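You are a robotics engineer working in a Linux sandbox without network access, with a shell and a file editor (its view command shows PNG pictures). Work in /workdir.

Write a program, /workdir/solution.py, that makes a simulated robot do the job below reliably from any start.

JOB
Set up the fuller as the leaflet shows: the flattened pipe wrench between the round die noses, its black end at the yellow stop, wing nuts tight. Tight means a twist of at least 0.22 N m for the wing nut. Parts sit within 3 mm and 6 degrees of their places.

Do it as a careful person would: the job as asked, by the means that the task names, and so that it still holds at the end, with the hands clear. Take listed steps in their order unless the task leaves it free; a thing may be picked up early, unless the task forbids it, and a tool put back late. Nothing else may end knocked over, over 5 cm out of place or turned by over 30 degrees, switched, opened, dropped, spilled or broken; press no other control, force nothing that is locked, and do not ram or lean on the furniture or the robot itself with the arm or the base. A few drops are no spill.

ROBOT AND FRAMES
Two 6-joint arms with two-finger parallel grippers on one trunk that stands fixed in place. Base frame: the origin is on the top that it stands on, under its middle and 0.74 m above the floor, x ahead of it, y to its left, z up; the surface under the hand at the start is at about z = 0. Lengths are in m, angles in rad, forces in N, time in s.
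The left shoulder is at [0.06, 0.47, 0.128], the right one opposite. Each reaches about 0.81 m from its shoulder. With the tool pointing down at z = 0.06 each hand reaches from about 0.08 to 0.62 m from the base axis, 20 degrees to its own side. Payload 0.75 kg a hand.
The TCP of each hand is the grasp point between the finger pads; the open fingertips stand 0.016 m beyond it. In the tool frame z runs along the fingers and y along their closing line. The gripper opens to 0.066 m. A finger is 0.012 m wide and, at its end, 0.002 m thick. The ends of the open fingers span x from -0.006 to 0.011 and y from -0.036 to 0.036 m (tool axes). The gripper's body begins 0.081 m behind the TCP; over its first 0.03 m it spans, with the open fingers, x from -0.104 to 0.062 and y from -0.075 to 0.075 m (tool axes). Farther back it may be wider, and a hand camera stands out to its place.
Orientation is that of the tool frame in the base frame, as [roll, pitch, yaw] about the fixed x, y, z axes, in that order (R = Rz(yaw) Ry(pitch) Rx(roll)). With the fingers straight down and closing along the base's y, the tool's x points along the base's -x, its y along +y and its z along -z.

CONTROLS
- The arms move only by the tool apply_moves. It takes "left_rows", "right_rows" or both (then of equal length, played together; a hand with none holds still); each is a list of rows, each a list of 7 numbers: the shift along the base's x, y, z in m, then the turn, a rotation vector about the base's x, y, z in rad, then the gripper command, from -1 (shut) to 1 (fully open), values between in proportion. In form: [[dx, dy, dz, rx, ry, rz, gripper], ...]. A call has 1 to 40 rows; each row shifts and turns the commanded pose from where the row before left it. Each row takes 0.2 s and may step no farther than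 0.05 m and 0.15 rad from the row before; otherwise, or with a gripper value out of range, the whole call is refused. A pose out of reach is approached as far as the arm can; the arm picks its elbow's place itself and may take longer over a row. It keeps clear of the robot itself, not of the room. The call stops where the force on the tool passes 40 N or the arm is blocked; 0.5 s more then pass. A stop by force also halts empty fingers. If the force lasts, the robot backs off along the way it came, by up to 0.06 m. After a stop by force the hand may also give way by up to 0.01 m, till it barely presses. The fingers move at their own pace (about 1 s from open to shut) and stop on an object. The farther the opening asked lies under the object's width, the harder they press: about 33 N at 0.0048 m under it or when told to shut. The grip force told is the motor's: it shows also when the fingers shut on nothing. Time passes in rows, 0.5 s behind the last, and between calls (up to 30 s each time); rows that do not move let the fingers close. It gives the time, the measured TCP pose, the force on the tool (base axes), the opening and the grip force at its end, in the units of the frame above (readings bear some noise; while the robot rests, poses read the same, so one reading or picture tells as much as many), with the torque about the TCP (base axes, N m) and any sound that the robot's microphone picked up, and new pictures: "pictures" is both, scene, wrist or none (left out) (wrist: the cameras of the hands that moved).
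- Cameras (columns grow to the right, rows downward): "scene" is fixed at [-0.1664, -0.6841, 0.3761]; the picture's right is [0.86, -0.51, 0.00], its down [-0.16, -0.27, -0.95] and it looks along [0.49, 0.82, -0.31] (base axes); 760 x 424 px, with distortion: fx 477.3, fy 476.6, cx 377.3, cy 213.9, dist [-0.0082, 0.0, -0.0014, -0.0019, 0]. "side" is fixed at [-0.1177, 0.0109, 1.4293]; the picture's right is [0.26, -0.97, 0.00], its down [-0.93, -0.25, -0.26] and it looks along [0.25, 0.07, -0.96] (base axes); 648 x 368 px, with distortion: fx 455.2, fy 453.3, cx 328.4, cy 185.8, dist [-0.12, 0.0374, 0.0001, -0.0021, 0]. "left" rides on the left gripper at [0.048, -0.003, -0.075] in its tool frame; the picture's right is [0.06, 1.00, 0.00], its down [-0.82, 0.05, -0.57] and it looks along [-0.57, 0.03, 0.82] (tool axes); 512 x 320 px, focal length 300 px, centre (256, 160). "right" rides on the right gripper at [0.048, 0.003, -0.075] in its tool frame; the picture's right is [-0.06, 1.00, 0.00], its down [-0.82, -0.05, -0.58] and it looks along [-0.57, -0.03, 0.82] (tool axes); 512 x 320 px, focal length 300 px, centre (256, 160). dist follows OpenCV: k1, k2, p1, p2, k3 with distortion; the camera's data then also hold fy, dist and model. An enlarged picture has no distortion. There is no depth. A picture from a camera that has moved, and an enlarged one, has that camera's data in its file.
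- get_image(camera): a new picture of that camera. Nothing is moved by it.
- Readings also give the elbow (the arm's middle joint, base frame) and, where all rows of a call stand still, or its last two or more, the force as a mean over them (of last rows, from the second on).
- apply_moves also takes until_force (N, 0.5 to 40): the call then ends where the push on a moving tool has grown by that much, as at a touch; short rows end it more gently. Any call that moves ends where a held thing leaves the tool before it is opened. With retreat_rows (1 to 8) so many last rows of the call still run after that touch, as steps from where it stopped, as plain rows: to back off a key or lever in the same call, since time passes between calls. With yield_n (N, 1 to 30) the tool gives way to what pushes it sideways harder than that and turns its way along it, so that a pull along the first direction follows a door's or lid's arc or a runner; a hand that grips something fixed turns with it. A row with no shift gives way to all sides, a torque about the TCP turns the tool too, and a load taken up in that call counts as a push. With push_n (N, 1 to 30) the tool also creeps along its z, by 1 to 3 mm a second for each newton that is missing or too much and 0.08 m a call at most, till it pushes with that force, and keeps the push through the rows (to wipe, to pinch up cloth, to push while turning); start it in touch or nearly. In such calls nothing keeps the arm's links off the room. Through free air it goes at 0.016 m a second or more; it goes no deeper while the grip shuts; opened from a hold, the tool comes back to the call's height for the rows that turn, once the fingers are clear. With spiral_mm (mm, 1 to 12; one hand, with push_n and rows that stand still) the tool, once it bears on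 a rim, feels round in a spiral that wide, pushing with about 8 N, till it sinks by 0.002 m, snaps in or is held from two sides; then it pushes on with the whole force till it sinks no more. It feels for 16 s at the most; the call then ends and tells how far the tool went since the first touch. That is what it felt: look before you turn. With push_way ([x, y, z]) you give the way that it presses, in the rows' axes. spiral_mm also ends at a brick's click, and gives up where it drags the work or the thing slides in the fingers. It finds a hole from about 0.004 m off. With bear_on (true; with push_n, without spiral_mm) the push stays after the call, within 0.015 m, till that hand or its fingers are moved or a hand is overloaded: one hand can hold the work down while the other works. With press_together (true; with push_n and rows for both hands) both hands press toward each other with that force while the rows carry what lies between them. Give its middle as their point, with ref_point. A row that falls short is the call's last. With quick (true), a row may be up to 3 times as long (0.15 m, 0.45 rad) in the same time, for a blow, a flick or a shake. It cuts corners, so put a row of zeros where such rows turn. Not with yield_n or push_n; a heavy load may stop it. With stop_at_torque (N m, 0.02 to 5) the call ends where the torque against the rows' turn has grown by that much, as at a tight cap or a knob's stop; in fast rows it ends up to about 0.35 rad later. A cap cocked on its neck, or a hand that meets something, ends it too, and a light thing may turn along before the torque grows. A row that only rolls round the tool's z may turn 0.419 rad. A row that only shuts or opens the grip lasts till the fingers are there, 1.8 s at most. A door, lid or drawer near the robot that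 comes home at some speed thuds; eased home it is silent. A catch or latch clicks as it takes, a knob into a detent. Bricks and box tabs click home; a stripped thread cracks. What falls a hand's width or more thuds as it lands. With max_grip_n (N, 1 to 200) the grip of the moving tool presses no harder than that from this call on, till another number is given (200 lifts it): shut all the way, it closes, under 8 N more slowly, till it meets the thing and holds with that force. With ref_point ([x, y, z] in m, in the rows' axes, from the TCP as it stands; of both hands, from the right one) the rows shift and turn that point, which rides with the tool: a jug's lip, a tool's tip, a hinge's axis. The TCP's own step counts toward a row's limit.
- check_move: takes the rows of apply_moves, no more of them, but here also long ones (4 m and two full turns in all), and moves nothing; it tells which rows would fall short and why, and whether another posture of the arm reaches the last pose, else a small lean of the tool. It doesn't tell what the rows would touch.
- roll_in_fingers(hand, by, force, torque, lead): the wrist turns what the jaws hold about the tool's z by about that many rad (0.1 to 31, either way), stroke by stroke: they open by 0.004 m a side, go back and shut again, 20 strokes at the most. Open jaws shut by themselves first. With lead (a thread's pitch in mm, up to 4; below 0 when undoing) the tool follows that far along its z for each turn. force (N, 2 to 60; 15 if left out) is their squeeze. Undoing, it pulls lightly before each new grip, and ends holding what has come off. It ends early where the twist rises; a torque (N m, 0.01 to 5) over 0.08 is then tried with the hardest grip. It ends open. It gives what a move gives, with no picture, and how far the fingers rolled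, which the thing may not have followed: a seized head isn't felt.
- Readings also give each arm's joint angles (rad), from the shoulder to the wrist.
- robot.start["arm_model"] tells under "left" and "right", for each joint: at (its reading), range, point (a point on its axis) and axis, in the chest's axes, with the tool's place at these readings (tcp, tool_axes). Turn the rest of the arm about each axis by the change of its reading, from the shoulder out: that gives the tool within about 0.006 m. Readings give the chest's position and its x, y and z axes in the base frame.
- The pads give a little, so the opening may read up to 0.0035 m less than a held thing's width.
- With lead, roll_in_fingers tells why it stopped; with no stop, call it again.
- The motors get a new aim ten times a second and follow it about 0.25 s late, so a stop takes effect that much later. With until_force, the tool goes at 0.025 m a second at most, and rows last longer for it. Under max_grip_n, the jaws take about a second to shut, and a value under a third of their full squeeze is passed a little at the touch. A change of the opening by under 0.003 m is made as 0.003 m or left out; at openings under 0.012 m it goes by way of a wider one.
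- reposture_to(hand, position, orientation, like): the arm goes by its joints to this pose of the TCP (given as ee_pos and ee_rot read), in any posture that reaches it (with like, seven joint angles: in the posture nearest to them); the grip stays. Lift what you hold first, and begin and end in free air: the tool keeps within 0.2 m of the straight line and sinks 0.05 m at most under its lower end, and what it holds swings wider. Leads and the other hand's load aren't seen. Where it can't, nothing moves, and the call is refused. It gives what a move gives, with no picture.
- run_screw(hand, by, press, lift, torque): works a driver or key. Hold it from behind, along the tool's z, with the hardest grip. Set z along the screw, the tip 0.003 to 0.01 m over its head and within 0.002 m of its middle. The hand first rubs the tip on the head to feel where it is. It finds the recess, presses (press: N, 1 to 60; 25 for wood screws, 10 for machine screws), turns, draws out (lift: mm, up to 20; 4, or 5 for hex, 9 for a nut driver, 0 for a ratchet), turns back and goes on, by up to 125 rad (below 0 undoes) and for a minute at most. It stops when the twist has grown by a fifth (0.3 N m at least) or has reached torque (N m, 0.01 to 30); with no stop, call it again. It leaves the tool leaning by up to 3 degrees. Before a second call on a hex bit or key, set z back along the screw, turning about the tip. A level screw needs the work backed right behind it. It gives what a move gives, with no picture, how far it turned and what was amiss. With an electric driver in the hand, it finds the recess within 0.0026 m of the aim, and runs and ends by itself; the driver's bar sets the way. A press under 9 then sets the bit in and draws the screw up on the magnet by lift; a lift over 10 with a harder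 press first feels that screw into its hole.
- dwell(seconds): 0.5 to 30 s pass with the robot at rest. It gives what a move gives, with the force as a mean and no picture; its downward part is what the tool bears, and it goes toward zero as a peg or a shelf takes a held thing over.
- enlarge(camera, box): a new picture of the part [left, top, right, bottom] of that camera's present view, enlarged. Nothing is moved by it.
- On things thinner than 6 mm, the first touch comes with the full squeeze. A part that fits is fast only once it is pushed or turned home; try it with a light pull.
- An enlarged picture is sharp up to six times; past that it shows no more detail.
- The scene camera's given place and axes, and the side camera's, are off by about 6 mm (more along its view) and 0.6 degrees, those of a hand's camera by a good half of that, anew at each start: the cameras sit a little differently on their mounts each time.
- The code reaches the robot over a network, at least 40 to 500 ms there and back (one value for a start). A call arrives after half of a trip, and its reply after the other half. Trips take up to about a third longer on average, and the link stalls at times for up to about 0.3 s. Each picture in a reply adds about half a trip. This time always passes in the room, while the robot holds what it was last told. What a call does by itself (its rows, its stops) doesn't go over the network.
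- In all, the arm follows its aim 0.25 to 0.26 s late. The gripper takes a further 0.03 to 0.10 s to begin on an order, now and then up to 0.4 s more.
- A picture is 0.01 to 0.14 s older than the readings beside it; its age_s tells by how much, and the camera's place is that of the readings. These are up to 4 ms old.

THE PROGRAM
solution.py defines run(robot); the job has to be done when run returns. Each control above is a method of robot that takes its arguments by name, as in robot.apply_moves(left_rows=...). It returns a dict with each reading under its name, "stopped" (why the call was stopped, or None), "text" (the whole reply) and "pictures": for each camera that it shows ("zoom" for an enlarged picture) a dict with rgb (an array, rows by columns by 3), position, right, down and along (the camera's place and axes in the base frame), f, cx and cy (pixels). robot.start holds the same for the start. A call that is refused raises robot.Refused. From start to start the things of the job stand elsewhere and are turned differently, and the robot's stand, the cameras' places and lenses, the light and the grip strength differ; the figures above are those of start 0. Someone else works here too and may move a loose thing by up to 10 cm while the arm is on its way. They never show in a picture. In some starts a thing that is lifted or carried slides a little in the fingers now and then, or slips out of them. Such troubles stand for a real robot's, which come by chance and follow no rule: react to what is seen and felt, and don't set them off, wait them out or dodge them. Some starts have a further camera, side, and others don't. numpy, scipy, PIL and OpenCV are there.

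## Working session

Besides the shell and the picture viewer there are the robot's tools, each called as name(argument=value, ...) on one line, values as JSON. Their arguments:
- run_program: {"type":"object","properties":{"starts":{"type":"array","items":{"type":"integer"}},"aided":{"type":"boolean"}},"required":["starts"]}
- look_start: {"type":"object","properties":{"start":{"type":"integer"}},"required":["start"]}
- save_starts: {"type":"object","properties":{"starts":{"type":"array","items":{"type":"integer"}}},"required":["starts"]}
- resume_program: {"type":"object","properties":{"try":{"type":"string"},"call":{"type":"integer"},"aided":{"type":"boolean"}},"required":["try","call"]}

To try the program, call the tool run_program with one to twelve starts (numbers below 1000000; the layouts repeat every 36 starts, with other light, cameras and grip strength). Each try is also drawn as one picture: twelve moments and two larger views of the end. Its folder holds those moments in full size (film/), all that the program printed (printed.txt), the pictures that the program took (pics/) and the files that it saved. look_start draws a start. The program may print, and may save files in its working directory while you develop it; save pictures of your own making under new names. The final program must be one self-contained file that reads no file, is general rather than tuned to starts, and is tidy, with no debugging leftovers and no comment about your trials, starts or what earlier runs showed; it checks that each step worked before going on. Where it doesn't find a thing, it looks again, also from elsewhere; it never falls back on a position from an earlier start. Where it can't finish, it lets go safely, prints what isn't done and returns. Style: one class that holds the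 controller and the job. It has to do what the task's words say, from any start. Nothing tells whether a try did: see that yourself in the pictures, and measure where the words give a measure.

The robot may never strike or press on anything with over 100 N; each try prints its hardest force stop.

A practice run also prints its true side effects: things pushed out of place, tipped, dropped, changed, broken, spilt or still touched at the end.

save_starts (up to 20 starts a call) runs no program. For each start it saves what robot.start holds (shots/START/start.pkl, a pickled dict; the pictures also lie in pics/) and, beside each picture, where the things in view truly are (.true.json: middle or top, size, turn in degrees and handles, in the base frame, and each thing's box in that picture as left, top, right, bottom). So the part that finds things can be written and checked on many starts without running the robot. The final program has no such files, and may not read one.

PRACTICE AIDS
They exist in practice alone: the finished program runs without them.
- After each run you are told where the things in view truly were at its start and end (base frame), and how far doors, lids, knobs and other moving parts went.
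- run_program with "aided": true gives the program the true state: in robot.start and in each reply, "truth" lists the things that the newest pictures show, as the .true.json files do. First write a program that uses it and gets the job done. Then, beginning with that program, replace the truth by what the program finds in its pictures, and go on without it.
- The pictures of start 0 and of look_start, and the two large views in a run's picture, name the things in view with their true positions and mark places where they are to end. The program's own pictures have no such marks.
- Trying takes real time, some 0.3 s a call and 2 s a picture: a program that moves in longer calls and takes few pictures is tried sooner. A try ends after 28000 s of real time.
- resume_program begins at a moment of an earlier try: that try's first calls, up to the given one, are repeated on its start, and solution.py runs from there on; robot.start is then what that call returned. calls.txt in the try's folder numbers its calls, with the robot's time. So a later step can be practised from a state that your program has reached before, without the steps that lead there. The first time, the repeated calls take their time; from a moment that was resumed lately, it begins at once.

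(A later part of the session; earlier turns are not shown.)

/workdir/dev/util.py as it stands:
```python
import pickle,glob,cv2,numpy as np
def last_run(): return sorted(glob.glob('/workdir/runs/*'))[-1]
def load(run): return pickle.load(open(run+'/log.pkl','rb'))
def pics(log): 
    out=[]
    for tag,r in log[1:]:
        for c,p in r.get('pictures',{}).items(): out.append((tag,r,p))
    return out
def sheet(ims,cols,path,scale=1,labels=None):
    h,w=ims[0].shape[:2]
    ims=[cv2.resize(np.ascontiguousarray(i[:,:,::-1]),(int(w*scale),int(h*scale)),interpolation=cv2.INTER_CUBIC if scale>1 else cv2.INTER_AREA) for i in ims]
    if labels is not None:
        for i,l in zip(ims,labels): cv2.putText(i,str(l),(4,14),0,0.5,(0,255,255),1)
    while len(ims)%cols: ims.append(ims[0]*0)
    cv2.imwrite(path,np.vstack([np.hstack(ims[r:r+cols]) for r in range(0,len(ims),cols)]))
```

```bash
cd /workdir/dev; python3 - <<'E'
from util import *
for s in (5,25,26,29):
    P=pics(load(f'/workdir/runs/006_start{s}'))
    print(s,[(i,t) for i,(t,r,p) in enumerate(P)])
P=[x for s in (25,26) for x in pics(load(f'/workdir/runs/006_start{s}')) if x[0].startswith('scene')]
sheet([p['rgb'] for t,r,p in P],5,'/tmp/a.png',0.5,[t for t,r,p in P])
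E
```

```text
5 [(0, 'side short round-nosed die'), (1, 'side stock rest'), (2, 'side flattened pipe wrench'), (3, 'side die guide'), (4, 'side long round-nosed die'), (5, 'side spacer sleeve'), (6, 'side spacer sleeve'), (7, 'side wing nut'), (8, 'side wing nut'), (9, 'side short flat die'), (10, 'side long flat die'), (11, 'side base'), (12, 'side studl'), (13, 'side studr'), (14, 'side pocket'), (15, 'side front'), (16, 'side rack'), (17, 'scene short round-nosed die'), (18, 'scene stock rest'), (19, 'scene flattened pipe wrench'), (20, 'scene die guide'), (21, 'scene long round-nosed die'), (22, 'scene spacer sleeve'), (23, 'scene spacer sleeve'), (24, 'scene wing nut'), (25, 'scene wing nut'), (26, 'scene short flat die'), (27, 'scene long flat die'), (28, 'scene base'), (29, 'scene studl'), (30, 'scene studr'), (31, 'scene pocket'), (32, 'scene front'), (33, 'scene rack')]
25 [(0, 'side short round-nosed die'), (1, 'side stock rest'), (2, 'side flattened pipe wrench'), (3, 'side die guide'), (4, 'side long round-nosed die'), (5, 'side spacer sleeve'), (6, 'side spacer sleeve'), (7, 'side wing nut'), (8, 'side wing nut'), (9, 'side short flat die'), (10, 'side long flat die'), (11, 'side base'), (12, 'side studl'), (13, 'side studr'), (14, 'side pocket'), (15, 'side front'), (16, 'side rack'), (17, 'scene short round-nosed die'), (18, 'scene stock rest'), (19, 'scene flattened pipe wrench'), (20, 'scene die guide'), (21, 'scene spacer sleeve'), (22, 'scene spacer sleeve'), (23, 'scene wing nut'), (24, 'scene wing nut'), (25, 'scene short flat die'), (26, 'scene long flat die'), (27, 'scene base'), (28, 'scene studl'), (29, 'scene studr'), (30, 'scene pocket'), (31, 'scene front')]
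26 [(0, 'side short round-nosed die'), (1, 'side stock rest'), (2, 'side flattened pipe wrench'), (3, 'side die guide'), (4, 'side long round-nosed die'), (5, 'side spacer sleeve'), (6, 'side spacer sleeve'), (7, 'side wing nut'), (8, 'side wing nut'), (9, 'side short flat die'), (10, 'side long flat die'), (11, 'side base'), (12, 'side studl'), (13, 'side studr'), (14, 'side pocket'), (15, 'side front'), (16, 'side rack'), (17, 'scene short round-nosed die'), (18, 'scene stock rest'), (19, 'scene flattened pipe wrench'), (20, 'scene die guide'), (21, 'scene long round-nosed die'), (22, 'scene spacer sleeve'), (23, 'scene spacer sleeve'), (24, 'scene wing nut'), (25, 'scene wing nut'), (26, 'scene short flat die'), (27, 'scene long flat die'), (28, 'scene base'), (29, 'scene studl'), (30, 'scene studr'), (31, 'scene pocket'), (32, 'scene front'), (33, 'scene rack')]
29 [(0, 'side short round-nosed die'), (1, 'side stock rest'), (2, 'side flattened pipe wrench'), (3, 'side die guide'), (4, 'side long round-nosed die'), (5, 'side spacer sleeve'), (6, 'side spacer sleeve'), (7, 'side wing nut'), (8, 'side wing nut'), (9, 'side long flat die'), (10, 'side short flat die'), (11, 'side base'), (12, 'side studl'), (13, 'side studr'), (14, 'side pocket'), (15, 'side front'), (16, 'side rack'), (17, 'scene short round-nosed die'), (18, 'scene stock rest'), (19, 'scene flattened pipe wrench'), (20, 'scene die guide'), (21, 'scene long round-nosed die'), (22, 'scene spacer sleeve'), (23, 'scene spacer sleeve'), (24, 'scene wing nut'), (25, 'scene wing nut'), (26, 'scene long flat die'), (27, 'scene short flat die'), (28, 'scene base'), (29, 'scene studl'), (30, 'scene studr'), (31, 'scene pocket'), (32, 'scene front')]
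```

View /tmp/a.png

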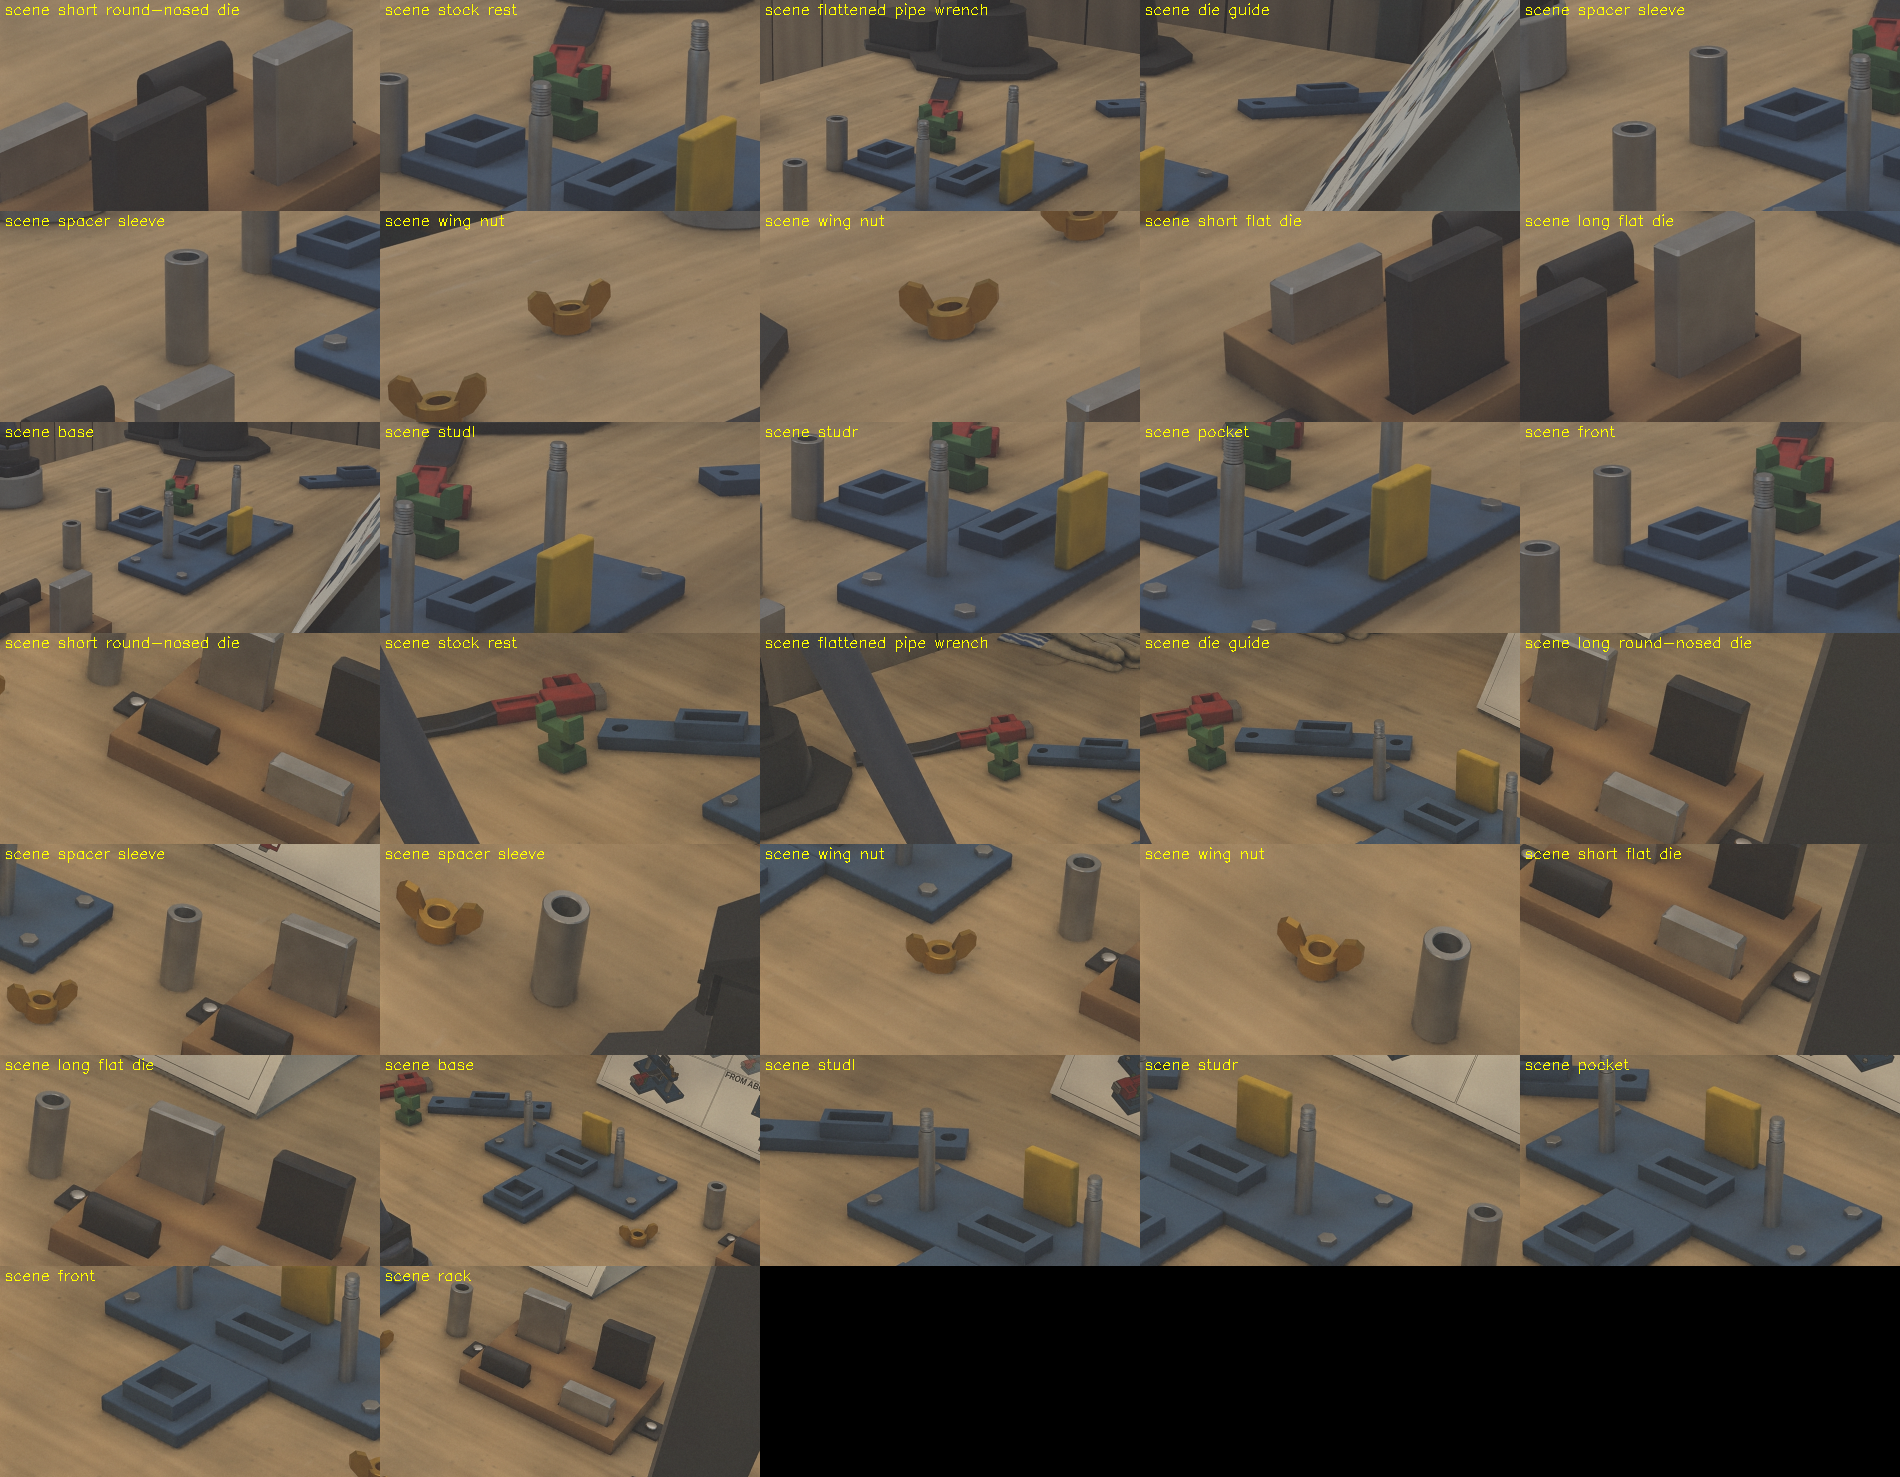

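```bash
mkdir -p /workdir/src; cd /workdir; cat > src/a_geometry.py <<'E'
import itertools
from types import SimpleNamespace as Record

import cv2
import numpy as np
from scipy.spatial import ConvexHull
from scipy.spatial.transform import Rotation

MM = 0.001
DEG = np.pi / 180
X, Y, Z = np.eye(3)


# ---------------------------------------------------------------- poses (4 x 4 matrices)

def turn(vector):
    return cv2.Rodrigues(np.asarray(vector, float))[0]


def turn_vector(matrix):
    return Rotation.from_matrix(matrix).as_rotvec()


def pose(place=(0, 0, 0), axes=None):
    result = np.eye(4)
    result[:3, 3] = place
    if axes is not None:
        result[:3, :3] = axes
    return result


def spun(vector):
    return pose(axes=turn(vector))


def inverse(frame):
    return pose(-frame[:3, :3].T @ frame[:3, 3], frame[:3, :3].T)


def carry(frame, points):
    return np.asarray(points) @ frame[:3, :3].T + frame[:3, 3]


def nudged(frame, step):
    """The frame shifted by step[:3] and turned about its own origin by step[3:]."""
    step = np.r_[step, np.zeros(6 - len(step))]
    return pose(frame[:3, 3] + step[:3], turn(step[3:]) @ frame[:3, :3])


def gap(start, end):
    """The step that nudges start onto end."""
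    return np.r_[end[:3, 3] - start[:3, 3], turn_vector(end[:3, :3] @ start[:3, :3].T)]


def length(vector):
    return float(np.linalg.norm(vector))


def unit(vectors):
    return vectors / (np.linalg.norm(vectors, axis=-1, keepdims=True) + 1e-12)


# ---------------------------------------------------------------- shapes built of convex solids

def solid(points_mm, paint):
    points = np.asarray(points_mm, float) * MM
    hull = ConvexHull(points)
    _, first, face_of = np.unique(hull.equations.round(6) + 0.0, axis=0, return_index=True, return_inverse=True)
    return Record(points=points, hull=hull, planes=hull.equations[first], face_of=face_of.ravel(), paint=paint)


def block(xs, ys, zs, paint):
    return solid(list(itertools.product(xs, ys, zs)), paint)


def circle(radius, sides=32):
    angles = np.arange(sides) * 2 * np.pi / sides
    return radius * np.c_[np.cos(angles), np.sin(angles)]


def post(x, y, rings, paint, sides=32):
    """An upright round solid through rings of (radius, height)."""
    return solid([(x + u, y + v, z) for radius, z in rings for u, v in circle(radius, sides)], paint)


def collar(x, inner, outer, zs, paint):
    """Four walls round a rectangular opening; inner and outer are half sizes."""
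    walls = [block((x + s * inner[0], x + s * outer[0]), (-outer[1], outer[1]), zs, paint) for s in (1, -1)]
    return walls + [block((x - inner[0], x + inner[0]), (s * inner[1], s * outer[1]), zs, paint) for s in (1, -1)]


def depth_in(piece, points):
    return -(points @ piece.planes[:, :3].T + piece.planes[:, 3]).max(axis=1)


def covered(solids, points):
    return np.any([depth_in(piece, points) > 0 for piece in solids] + [np.zeros(len(points), bool)], axis=0)


def edge_samples(piece, others, spacing):
    """Rows of point, direction and the two face normals, along those edges of a solid that show."""
    rows = []
    for facet, corners in enumerate(piece.hull.simplices):
        for corner, neighbour in enumerate(piece.hull.neighbors[facet]):
            one, two = piece.face_of[facet], piece.face_of[neighbour]
            if one < two:
                a, b = piece.points[np.delete(corners, corner)]
                count = int(length(b - a) / spacing + 0.4321) or 1
                for share in (np.arange(count) + 0.5) / count:
                    rows.append(np.r_[a + share * (b - a), unit(b - a), piece.planes[one, :3], piece.planes[two, :3]])
    rows = np.array(rows)
    points, normals, hair = rows[:, :3], (rows[:, 6:9], rows[:, 9:]), 0.03 * MM
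    alike = [other for other in others if other.paint == piece.paint]
    shows = np.zeros(len(rows), bool)
    for normal, other in (normals, normals[::-1]):
        outward = unit(other - normal * (other * normal).sum(axis=1, keepdims=True))
        bare = ~covered(others, points + hair * (normal - 3 * outward))
        flush = covered(alike, points + hair * (3 * outward - normal)) & ~covered(others, points + hair * (3 * outward + normal))
        shows |= bare & ~flush
    return rows[shows]


def face_samples(piece, others, spacing):
    """Rows of point and normal, spread evenly over the bare faces of a solid."""
    corners = piece.points[piece.hull.simplices]
    areas = np.linalg.norm(np.cross(corners[:, 1] - corners[:, 0], corners[:, 2] - corners[:, 0]), axis=1) / 2
    count = int(areas.sum() / spacing ** 2) + 4
    facets = np.searchsorted(np.cumsum(areas), (np.arange(count) + 0.5) / count * areas.sum())
    u, v = np.sqrt(np.arange(1, count + 1) * 0.7548777 % 1), np.arange(1, count + 1) * 0.5698403 % 1
    points = np.einsum("nk,nkd->nd", np.c_[1 - u, u * (1 - v), u * v], corners[facets])
    normals = piece.hull.equations[facets, :3]
    return np.c_[points, normals][~covered(others, points + 0.03 * MM * normals)]


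def shape(solids, bores=(), spacing=2.0):
    """A thing's model. Bores are the mouths of round holes: (x, y, z, radius, facing up or down)."""
    spacing *= MM
    edges, faces, paints = [], [], []
    for piece in solids:
        others = [other for other in solids if other is not piece]
        edges.append(edge_samples(piece, others, spacing))
        faces.append(face_samples(piece, others, 1.5 * spacing))
        paints += [piece.paint] * len(faces[-1])
    faces, paints = np.vstack(faces), np.array(paints)
    for x, y, z, radius, facing in bores:
        centre, ring = np.array([x, y, z]) * MM, np.c_[circle(1, 24), np.zeros(24)]
        edges.append(np.c_[centre + radius * MM * ring, np.cross(Z, ring), np.tile(facing * Z, (24, 1)), np.tile(-facing * Z, (24, 1)) * 0])
        keep = np.linalg.norm(faces[:, :3] - centre, axis=1) > radius * MM
        faces, paints = faces[keep], paints[keep]
    edges = np.vstack(edges)
    corners = np.vstack([piece.points for piece in solids])
    return Record(solids=solids, edges=edges, smooth=(edges[:, 6:9] * edges[:, 9:]).sum(axis=1) > 0.9,
                  faces=faces, paints=paints, corners=corners[ConvexHull(corners).vertices])


def hidden(solids, points, eye):
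    """Which points have one of the solids between them and the eye."""
    result = np.zeros(len(points), bool)
    for piece in solids:
        near = points @ piece.planes[:, :3].T + piece.planes[:, 3] + 0.05 * MM
        far = piece.planes[:, :3] @ eye + piece.planes[:, 3] + 0.05 * MM
        share = near / np.where(near == far, 1e-12, near - far)
        enter = np.where(near > 0, np.where(far > 0, 2, share), 0).max(axis=1)
        leave = np.where((near <= 0) & (far > 0), share, 1).min(axis=1)
        result |= enter < leave
    return result
E
cat > dev/models0.py <<'E'
P0=dict(
 base=dict(hx0=-45,hx1=45,hy=125,t=12,tx=-135,ty=35,ci0=8,ci1=23,co0=15,co1=31,ch=24,fx=-100,fi0=13,fi1=17,fo0=19,fo1=23,fh=24,sy=76,sr=6,sh=76,tr=5,th=92,px0=38,px1=46,py=22,ph=57,bx=31,by=110,br=6.3,bh=15),
 guide=dict(t=12,ci0=8,ci1=23,co0=14,co1=29,hy=76,hr=6.8),
 sleeve=dict(ro=11,ri=7,h=54),
 nut=dict(r=10.5,h=11,ri=5.5,t=2.5,x0=7,z0=3,x1=16,z1=5,x2=22,z2=15,x3=20,z3=22,x4=15,z4=24,x5=7,z5=11),
 rest=dict(fx=12,fy=16,fh=13,nx=7,ny=7,nh=26,bx=7,bh=34,ey=14,eh=41,ty=18,by=21),
 wrench=dict(x0=-109,w0=15,t0=4,x1=-25,w1=15,t1=4,x2=15,w2=12.5,zb=2,zt=14,x3=58,w3=15,x4=100,w4=14,zj0=1,zj1=15,lx0=68,lx1=98,ly=-34,yc=0,hx0=76,hx1=90,hy=-28),
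 rack=dict(hx=55,hy=75,h=16,tx=11,ty=96,tt=3,dx=35,dy=40),
)
def build(n,p):
    p=Record(**p)
    if n=='base':
        s=[block((p.hx0,p.hx1),(-p.hy,p.hy),(0,p.t),'blue'),block((p.tx,p.hx0),(-p.ty,p.ty),(0,p.t),'blue'),block((p.px0,p.px1),(-p.py,p.py),(p.t,p.ph),'yellow')]
        s+=collar(0,(p.ci0,p.ci1),(p.co0,p.co1),(p.t,p.ch),'blue')+collar(p.fx,(p.fi0,p.fi1),(p.fo0,p.fo1),(p.t,p.fh),'blue')
        for k in(1,-1):
            s+=[post(0,k*p.sy,[(p.sr,p.t),(p.sr,p.sh)],'steel'),post(0,k*p.sy,[(p.tr,p.sh),(p.tr,p.th)],'steel')]
            s+=[post(j*p.bx,k*p.by,[(p.br,p.t),(p.br,p.bh)],'steel',6) for j in (1,-1)]
        return shape(s,spacing=3)
    if n=='guide':
        s=collar(0,(p.ci0,p.ci1),(17,90),(0,p.t),'blue')+collar(0,(p.ci0,p.ci1),(p.co0,p.co1),(p.t,26),'blue')
        return shape(s,[(0,k*p.hy,p.t,p.hr,1) for k in(1,-1)],spacing=3)
    if n=='sleeve':
        return shape([post(0,0,[(p.ro,0),(p.ro,p.h)],'steel')],[(0,0,p.h,p.ri,1)])
    if n=='nut':
        w=[(p.x0,p.z0),(p.x1,p.z1),(p.x2,p.z2),(p.x3,p.z3),(p.x4,p.z4),(p.x5,p.z5)]
        return shape([post(0,0,[(p.r,0),(p.r,p.h)],'brass')]+[solid([(k*x,j*p.t,z) for x,z in w for j in(1,-1)],'brass') for k in(1,-1)],[(0,0,p.h,p.ri,1)],spacing=1.5)
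    if n=='rest':
        s=[block((-p.fx,p.fx),(-p.fy,p.fy),(0,p.fh),'green'),block((-p.nx,p.nx),(-p.ny,p.ny),(p.fh,p.nh),'green'),block((-p.bx,p.bx),(-p.by,p.by),(p.nh,p.bh),'green')]
        s+=[solid([(j*p.bx,k*y,z) for j in(1,-1) for y,z in[(p.ey,p.bh),(p.by,p.bh),(p.by,46),(p.ty,46),(p.ey,p.eh)]],'green') for k in(1,-1)]
        return shape(s,spacing=1.5)
    if n=='wrench':
        s=[solid([(x,p.yc+j*w,z) for x,w,zs in[(p.x0,p.w0,(0,p.t0)),(p.x1,p.w1,(0,p.t1))] for j in(1,-1) for z in zs],'black'),
           solid([(x,p.yc+j*w,z) for x,w,zs in[(p.x1,p.w1,(0,p.t1)),(p.x2,p.w2,(p.zb,p.zt))] for j in(1,-1) for z in zs],'black'),
           block((p.x2,p.x3),(p.yc-p.w2,p.yc+p.w2),(0,16),'red'),block((p.x3,p.x4),(p.yc-p.w3,p.yc+p.w3),(0,16),'red'),block((p.x4,109),(p.yc-p.w4,p.yc+p.w4),(p.zj0,p.zj1),'steel'),
           block((p.lx0,p.hx0),(p.yc+p.w3,-p.ly),(0,16),'red'),block((p.hx1,p.lx1),(p.yc+p.w3,-p.ly),(0,16),'red'),block((p.hx0,p.hx1),(-p.hy,-p.ly),(0,16),'red')]
        return shape(s,spacing=3)
    if n=='rack':
        s=[block((-p.hx,p.hx),(-p.hy,p.hy),(0,p.h),'wood')]+[block((-p.tx,p.tx),(k*p.hy,k*p.ty),(0,p.tt),'black') for k in(1,-1)]
        s+=[block((p.dx-7,p.dx+7),(p.dy-22,p.dy+22),(p.h,68),'steel'),block((-p.dx-7,-p.dx+7),(-p.dy-22,-p.dy+22),(p.h,38),'steel'),block((p.dx-7,p.dx+7),(-p.dy-22,-p.dy+22),(p.h,68),'black')]
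        s+=[solid([(-p.dx+u,p.dy+j*22,z) for j in(1,-1) for u,z in [(7,p.h),(-7,p.h)]+[(7*np.cos(a),31+7*np.sin(a)) for a in np.linspace(0,np.pi,13)]],'black')]
        return shape(s,spacing=3)
E
cat > dev/calib.py <<'E'
import sys; sys.path.insert(0,'/workdir/dev')
from util import *
exec(open('/workdir/src/a_geometry.py').read()); exec(open('/workdir/dev/models0.py').read())
import json,os
if os.path.exists('/workdir/dev/P.json'):
    for k,v in json.load(open('/workdir/dev/P.json')).items(): P0[k].update({a:b for a,b in v.items() if a in P0[k]})
def cam(p): 
    U,_,V=np.linalg.svd(np.c_[p['right'],p['down'],p['along']]); return pose(p['position'],U@V)
def visible(m,T):  # T model in camera
    eye=inverse(T)[:3,3]; d=eye-m.edges[:,:3]
    a=(d*m.edges[:,6:9]).sum(1)>0; b=(d*m.edges[:,9:]).sum(1)>0
    ok=np.where(m.smooth,a!=b,a|b); i=np.flatnonzero(ok)
    return i[~hidden(m.solids,m.edges[i,:3],eye)]
def proj(p,Q): return Q[:,:2]/Q[:,2:]*p['f']+[p['cx']-.5,p['cy']-.5]
def measure(p,m,T,L):
    i=visible(m,T); Q=carry(T,m.edges[i,:3]); uv=proj(p,Q); t=unit(proj(p,Q+1e-4*m.edges[i,3:6]@T[:3,:3].T)-uv); n=np.c_[-t[:,1],t[:,0]]
    H,W=p['rgb'].shape[:2]; k=(uv>L+3).all(1)&(uv<[W-L-4,H-L-4]).all(1)&(Q[:,2]>0.01); i,uv,t,n=i[k],uv[k],t[k],n[k]
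    if not len(i): return i,uv,n,np.zeros(0),np.zeros(0)
    if 'im' not in p: p['im']=cv2.GaussianBlur(p['rgb'].astype(np.float32),(0,0),0.8)
    s=np.arange(-L-1,L+1.01,0.5); pr=0
    for o in(-2,0,2):
        g=(uv[:,None]+s[None,:,None]*n[:,None]+o*t[:,None]).astype(np.float32); pr=pr+cv2.remap(p['im'],g[...,0],g[...,1],cv2.INTER_CUBIC)/3
    G=np.linalg.norm(pr[:,2:]-pr[:,:-2],axis=2); s=s[1:-1]
    pk=(G[:,1:-1]>=G[:,:-2])&(G[:,1:-1]>G[:,2:]); sc=np.where(pk,np.minimum(G[:,1:-1],12)*np.exp(-0.5*(s[1:-1]/(0.6*L))**2),0); j=sc.argmax(1)+1; r=np.arange(len(j))
    a,b,c=G[r,j-1],G[r,j],G[r,j+1]; off=s[j]+0.25*(a-c)/np.minimum(a-2*b+c,-1e-6)
    return i,uv,n,off,np.where(sc.max(1)>0,np.clip((b-1.5)/5,0,1),0)
def draw(p,m,T,sc=1):
    im=cv2.resize(p['rgb'],None,fx=sc,fy=sc,interpolation=cv2.INTER_CUBIC); im=np.clip(im*1.4,0,255).astype(np.uint8); i=visible(m,T); Q=carry(T,m.edges[i,:3])
    for u in (proj(p,Q[Q[:,2]>0.01])+.5)*sc-.5:
        if abs(u).max()<5000: cv2.circle(im,(int(u[0]*16),int(u[1]*16)),10,(255,0,255),-1,cv2.LINE_AA,4)
    return im
NAMES={'base':('base','studl','studr','pocket','front'),'guide':('die guide',),'sleeve':('spacer sleeve',),'nut':('wing nut',),'rest':('stock rest',),'wrench':('flattened pipe wrench',),'rack':('rack','short round-nosed die','long round-nosed die')}
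def dataset(n):
    out=[]
    for s in(5,25,26,29):
        L=load(f'/workdir/runs/006_start{s}'); tr=L[0][1]['truth']; d=[t for t in tr if t['name'].startswith('short round')][0]['centre']; cnt={}
        for tag,r,p in pics(L):
            c,nm=tag.split(' ',1)
            if nm not in NAMES[n]: continue
            k=cnt[tag]=cnt.get(tag,-1)+1
            if n=='base': T=pose([d[0]+0.04,d[1]+0.275,0])
            elif n=='rack': T=pose([d[0]+0.035,d[1]-0.04,0])
            else:
                t=[t for t in tr if t['name']==nm][k]; yaw=t['yaw']+{'guide':90,'rest':90,'wrench':-90}.get(n,0)
                T=pose([*t['centre'][:2],0],turn(Z*yaw*DEG))
                if n=='wrench': T=T@pose([0,-0.0095,0])
            out.append(Record(p=p,T=inverse(cam(p))@T,tag=f'{s} {tag}',W=T)); out[-1].T0=out[-1].T.copy()
    return out
def shift_init(d,m,rad=70):
    p=d.p; i=visible(m,d.T); Q=carry(d.T,m.edges[i,:3]); uv=proj(p,Q); t=unit(proj(p,Q+1e-4*m.edges[i,3:6]@d.T[:3,:3].T)-uv)
    im=cv2.GaussianBlur(p['rgb'].astype(np.float32),(0,0),2.5); gx=cv2.Sobel(im,-1,1,0)/8; gy=cv2.Sobel(im,-1,0,1)/8
    H,W=im.shape[:2]; S=0
    for b in range(8):
        a=b*np.pi/8; nn=np.array([np.cos(a),np.sin(a)]); E=np.minimum(np.linalg.norm(gx*nn[0]+gy*nn[1],axis=2),4)-np.minimum(np.linalg.norm(-gx*nn[1]+gy*nn[0],axis=2),4)
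        k=(abs(t@nn)<np.sin(np.pi/16))&(uv>0).all(1)&(uv<[W-1,H-1]).all(1); M=np.zeros((H,W),np.float32); np.add.at(M,(uv[k,1].round().astype(int),uv[k,0].round().astype(int)),1)
        S=S+cv2.matchTemplate(cv2.copyMakeBorder(E.astype(np.float32),rad,rad,rad,rad,cv2.BORDER_CONSTANT),M,cv2.TM_CCORR)
    j,i=np.unravel_index(S.argmax(),S.shape); d.T[:2,3]+=np.array([i-rad,j-rad])*d.T[2,3]/p['f']
def solve(n,D,sched,free=True,fixed=()):
    P=P0[n]; keys=[k for k in P if k not in fixed] if free else []
    for L in sched:
        m=build(n,P); ms=[]
        for k in keys:
            m2=build(n,dict(P,**{k:P[k]+0.01}))
            from scipy.spatial import cKDTree
            dd,j=cKDTree(m2.edges[:,:3]).query(m.edges[:,:3]); v=(m2.edges[j,:3]-m.edges[:,:3])/0.01; v[dd>5e-5]=0; ms.append(v)
        N=len(keys)+6*len(D); A=np.zeros((N,N)); b=np.zeros(N); rs=[]
        for a,d in enumerate(D):
            i,uv,nn,off,w=measure(d.p,m,d.T,L); sl=slice(len(keys)+6*a,len(keys)+6*a+6)
            if len(i):
                Q=carry(d.T,m.edges[i,:3]); g=np.c_[nn,-(nn*Q[:,:2]).sum(1)/Q[:,2]]*d.p['f']/Q[:,2:]
                J=np.zeros((len(i),N)); J[:,sl]=np.c_[g,np.cross(Q-d.T[:3,3],g)]
                for k,v in enumerate(ms): J[:,k]=(g*(v[i]@d.T[:3,:3].T)).sum(1)
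                w=w/(1+(off/(0.3*L))**2)**2; A+=J.T@(J*w[:,None]); b+=J.T@(w*off); rs.append(off[w>0.1])
            W=np.diag(1/np.array([.02,.02,.006,.008,.008,.008])**2)*4; A[sl,sl]+=W; b[sl]+=W@gap(d.T,d.T0)
        A[:len(keys),:len(keys)]+=np.eye(len(keys))*3
        x=np.linalg.solve(A,b)
        for k,v in zip(keys,x): P[k]=round(P[k]+v,3)
        for a,d in enumerate(D): d.T=nudged(d.T,x[len(keys)+6*a:][:6])
    print(n,'rms',np.sqrt(np.mean(np.concatenate(rs)**2)).round(2),{k:round(v,1) for k,v in P.items()})
def save(n):
    f='/workdir/dev/P.json'; d=json.load(open(f)) if os.path.exists(f) else {}; d[n]=P0[n]; json.dump(d,open(f,'w'))
def show(n,D,path,cols=3,sc=1,crop=None):
    m=build(n,P0[n]); ims=[]
    for d in D:
        im=draw(d.p,m,d.T,sc); uv=proj(d.p,carry(d.T,m.corners.mean(0)[None]))[0]*sc; w,h=crop or (640,370)
        ims.append(cv2.getRectSubPix(im,(w,h),(float(round(np.clip(uv[0],w/2,im.shape[1]-w/2))+.5),float(round(np.clip(uv[1],h/2,im.shape[0]-h/2))+.5))))
    sheet(ims,cols,path,1,[d.tag for d in D])
E
cd dev; time python3 - <<'E'
exec(open('calib.py').read())
n='base'; D=dataset(n); m=build(n,P0[n]); print(len(m.edges),len(m.faces))
for d in D: shift_init(d,m)
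solve(n,D,[12,12,8],False); solve(n,D,[12,12,8,8,5,5,3,3]); save(n)
show(n,[D[i] for i in (0,3,4,7,9,16,17,19,26,27,29,36)],'/tmp/a.png')
for d in D[::5]: print(d.tag,(gap(d.W,cam(d.p)@d.T)*1000).round(1))
E
```

```text
3232 4308
base rms 1.47 {'hx0': -45, 'hx1': 45, 'hy': 125, 't': 12, 'tx': -135, 'ty': 35, 'ci0': 8, 'ci1': 23, 'co0': 15, 'co1': 31, 'ch': 24, 'fx': -100, 'fi0': 13, 'fi1': 17, 'fo0': 19, 'fo1': 23, 'fh': 24, 'sy': 76, 'sr': 6, 'sh': 76, 'tr': 5, 'th': 92, 'px0': 38, 'px1': 46, 'py': 22, 'ph': 57, 'bx': 31, 'by': 110, 'br': 6.3, 'bh': 15}
base rms 0.52 {'hx0': np.float64(-43.9), 'hx1': np.float64(46.4), 'hy': np.float64(124.6), 't': np.float64(11.9), 'tx': np.float64(-133.1), 'ty': np.float64(34.8), 'ci0': np.float64(7.7), 'ci1': np.float64(22.6), 'co0': np.float64(15.8), 'co1': np.float64(30.8), 'ch': np.float64(24.3), 'fx': np.float64(-99.7), 'fi0': np.float64(12.6), 'fi1': np.float64(16.6), 'fo0': np.float64(18.8), 'fo1': np.float64(22.8), 'fh': np.float64(24.5), 'sy': np.float64(74.9), 'sr': np.float64(5.9), 'sh': np.float64(77.2), 'tr': np.float64(4.8), 'th': np.float64(92.0), 'px0': np.float64(39.4), 'px1': np.float64(46.9), 'py': np.float64(22.0), 'ph': np.float64(57.0), 'bx': np.float64(31.2), 'by': np.float64(109.3), 'br': np.float64(5.7), 'bh': np.float64(16.1)}
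5 side base [ -9.5   8.9  -6.7  -1.7 -10.1   1.3]
5 scene base [-4.2 -0.6  2.8  6.8 -2.6  8.3]
25 side base [-2.8  9.3  8.5  0.4 -3.3 -1.2]
25 scene base [-14.2   6.6   4.1   4.9   1.5  -1.4]
26 side base [-15.1   2.   -7.   -1.6  -1.9  -4.8]
26 scene base [-12.5  12.2  -0.6   5.1  -6.1   5. ]
29 side base [-11.3   6.3   3.7  -1.1  -4.8  -4.8]
29 scene base [ 0.5 -5.4  5.2 -3.5 -0.8 13.8]
real	0m40.161s
user	0m46.802s
sys	0m0.314s
```

View /tmp/a.png

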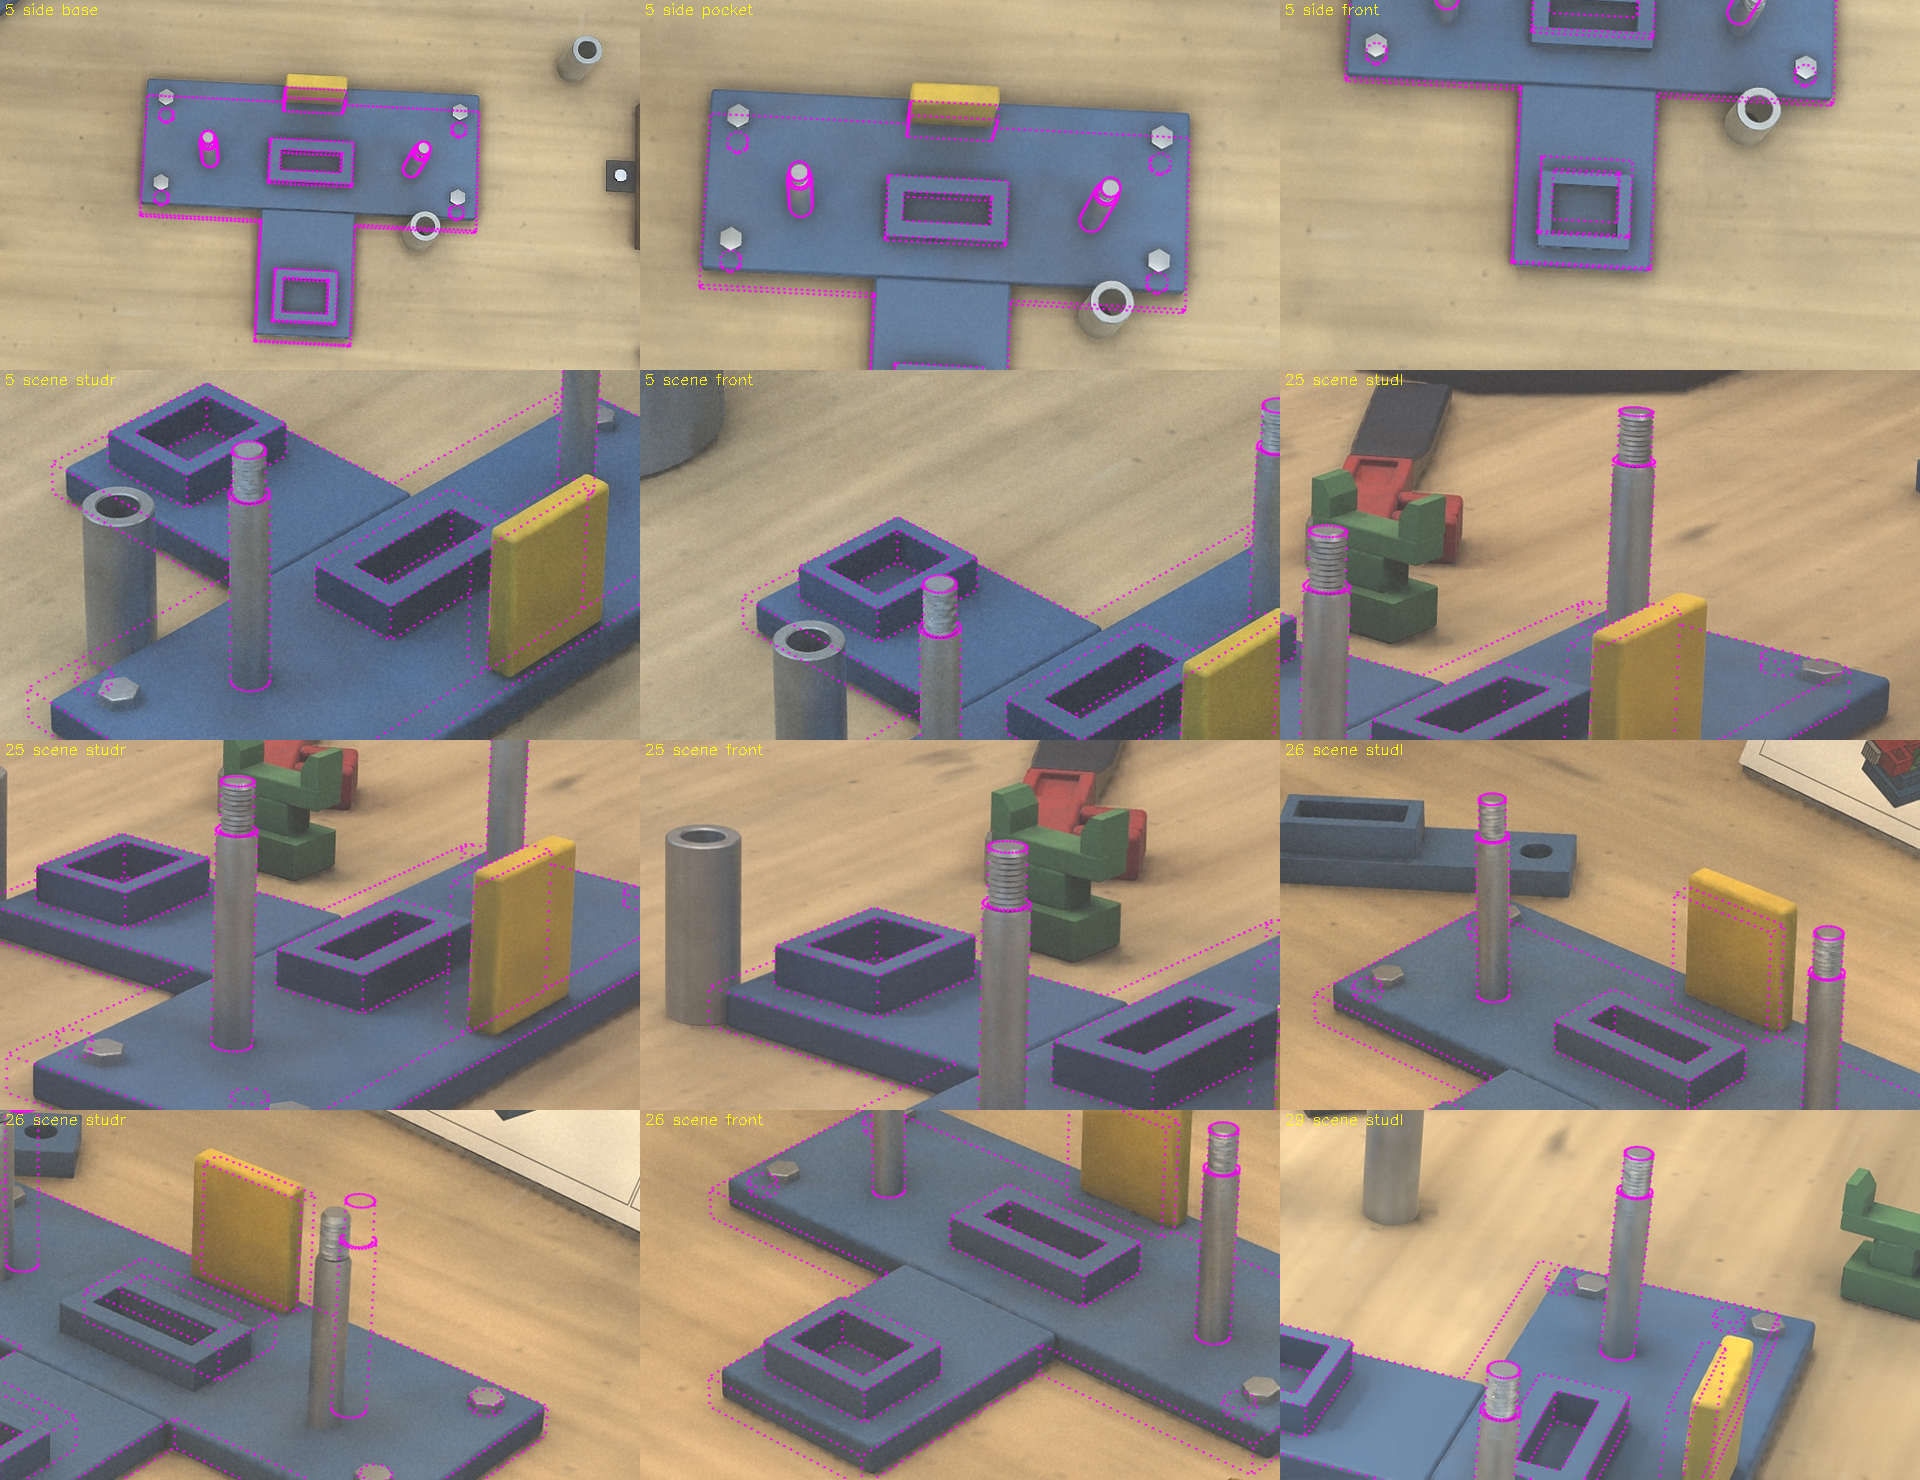

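```bash
cd /workdir/dev; sed -i "s/post(j\*p.bx,k\*p.by/post(p.bc+j*p.bx,k*p.by/; s/bx=31,by=110/bc=10,bx=31,by=110/" models0.py; sed -i "s/P\[k\]=round(P\[k\]+v,3)/P[k]=float(round(P[k]+v,3))/" calib.py; time python3 - <<'E'
exec(open('calib.py').read())
n='base'; P0[n].update(hx0=-35,hx1=56,tx=-128,px0=45,px1=53,co0=14); D=dataset(n); m=build(n,P0[n])
for d in D: shift_init(d,m)
solve(n,D,[12,12,8],False); solve(n,D,[12,12,8,8,5,5,3,3]); save(n)
show(n,[D[i] for i in (3,4,7,16,27,36)],'/tmp/a.png')
for n in ('guide','sleeve','nut','rest','wrench','rack'):
    D=dataset(n); m=build(n,P0[n])
    for d in D: shift_init(d,m)
    solve(n,D,[8,8],False); solve(n,D,[10,10,8,8,5,5,3,3]); save(n)
    show(n,D[:8],f'/tmp/{n}.png',4,2 if n in('nut','rest','sleeve') else 1,(480,300))
cv2.imwrite('/tmp/b.png',np.vstack([cv2.imread(f'/tmp/{n}.png') for n in('nut','rest','wrench')]))
E
```

```text
base rms 1.41 {'hx0': -35, 'hx1': 56, 'hy': 124.5, 't': 11.9, 'tx': -128, 'ty': 34.8, 'ci0': 7.7, 'ci1': 22.6, 'co0': 14, 'co1': 30.8, 'ch': 24.3, 'fx': -99.7, 'fi0': 12.6, 'fi1': 16.6, 'fo0': 18.8, 'fo1': 22.8, 'fh': 24.5, 'sy': 74.9, 'sr': 5.9, 'sh': 77.2, 'tr': 4.8, 'th': 92.0, 'px0': 45, 'px1': 53, 'py': 22.0, 'ph': 57.0, 'bc': 10, 'bx': 31.2, 'by': 109.3, 'br': 5.7, 'bh': 16.1}
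base rms 0.48 {'hx0': -34.3, 'hx1': 59.4, 'hy': 124.6, 't': 11.8, 'tx': -127.1, 'ty': 34.9, 'ci0': 7.6, 'ci1': 22.6, 'co0': 15.8, 'co1': 30.8, 'ch': 24.3, 'fx': -99.6, 'fi0': 12.6, 'fi1': 16.6, 'fo0': 18.8, 'fo1': 22.8, 'fh': 24.3, 'sy': 74.9, 'sr': 5.9, 'sh': 77.2, 'tr': 4.5, 'th': 92.3, 'px0': 46.5, 'px1': 55.3, 'py': 21.6, 'ph': 60.7, 'bc': 12.4, 'bx': 32.4, 'by': 109.9, 'br': 6.2, 'bh': 16.2}
guide rms 1.11 {'t': 12, 'ci0': 8, 'ci1': 23, 'co0': 14, 'co1': 29, 'hy': 76, 'hr': 6.8}
guide rms 0.31 {'t': 11.8, 'ci0': 7.7, 'ci1': 22.7, 'co0': 12.8, 'co1': 27.9, 'hy': 75.2, 'hr': 6.6}
sleeve rms 1.01 {'ro': 11, 'ri': 7, 'h': 54}
sleeve rms 0.53 {'ro': 10.9, 'ri': 6.6, 'h': 53.5}
nut rms 1.3 {'r': 10.5, 'h': 11, 'ri': 5.5, 't': 2.5, 'x0': 7, 'z0': 3, 'x1': 16, 'z1': 5, 'x2': 22, 'z2': 15, 'x3': 20, 'z3': 22, 'x4': 15, 'z4': 24, 'x5': 7, 'z5': 11}
nut rms 0.53 {'r': 10.2, 'h': 11.7, 'ri': 5.5, 't': 2.2, 'x0': 7.3, 'z0': 1.8, 'x1': 16.0, 'z1': 5.9, 'x2': 22.0, 'z2': 14.0, 'x3': 21.9, 'z3': 21.6, 'x4': 13.6, 'z4': 24.9, 'x5': 7.5, 'z5': 12.3}
rest rms 1.25 {'fx': 12, 'fy': 16, 'fh': 13, 'nx': 7, 'ny': 7, 'nh': 26, 'bx': 7, 'bh': 34, 'ey': 14, 'eh': 41, 'ty': 18, 'by': 21}
rest rms 0.43 {'fx': 12.0, 'fy': 15.7, 'fh': 14.0, 'nx': 6.6, 'ny': 7.8, 'nh': 26.4, 'bx': 7.0, 'bh': 33.6, 'ey': 13.5, 'eh': 40.9, 'ty': 16.9, 'by': 21.0}
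wrench rms 1.59 {'x0': -109, 'w0': 15, 't0': 4, 'x1': -25, 'w1': 15, 't1': 4, 'x2': 15, 'w2': 12.5, 'zb': 2, 'zt': 14, 'x3': 58, 'w3': 15, 'x4': 100, 'w4': 14, 'zj0': 1, 'zj1': 15, 'lx0': 68, 'lx1': 98, 'ly': -34, 'yc': 0, 'hx0': 76, 'hx1': 90, 'hy': -28}
wrench rms 0.58 {'x0': -108.2, 'w0': 15.0, 't0': 4.8, 'x1': -29.1, 'w1': 15.3, 't1': 3.8, 'x2': 16.9, 'w2': 11.6, 'zb': 2.9, 'zt': 13.4, 'x3': 58.7, 'w3': 13.1, 'x4': 99.7, 'w4': 13.0, 'zj0': -0.6, 'zj1': 15.6, 'lx0': 66.0, 'lx1': 95.9, 'ly': -33.4, 'yc': -1.4, 'hx0': 74.0, 'hx1': 88.1, 'hy': -29.0}
rack rms 1.39 {'hx': 55, 'hy': 75, 'h': 16, 'tx': 11, 'ty': 96, 'tt': 3, 'dx': 35, 'dy': 40}
rack rms 0.57 {'hx': 54.6, 'hy': 75.1, 'h': 16.8, 'tx': 12.1, 'ty': 97.1, 'tt': 3.0, 'dx': 35.1, 'dy': 40.2}
real	1m7.903s
user	1m21.619s
sys	0m0.562s
```

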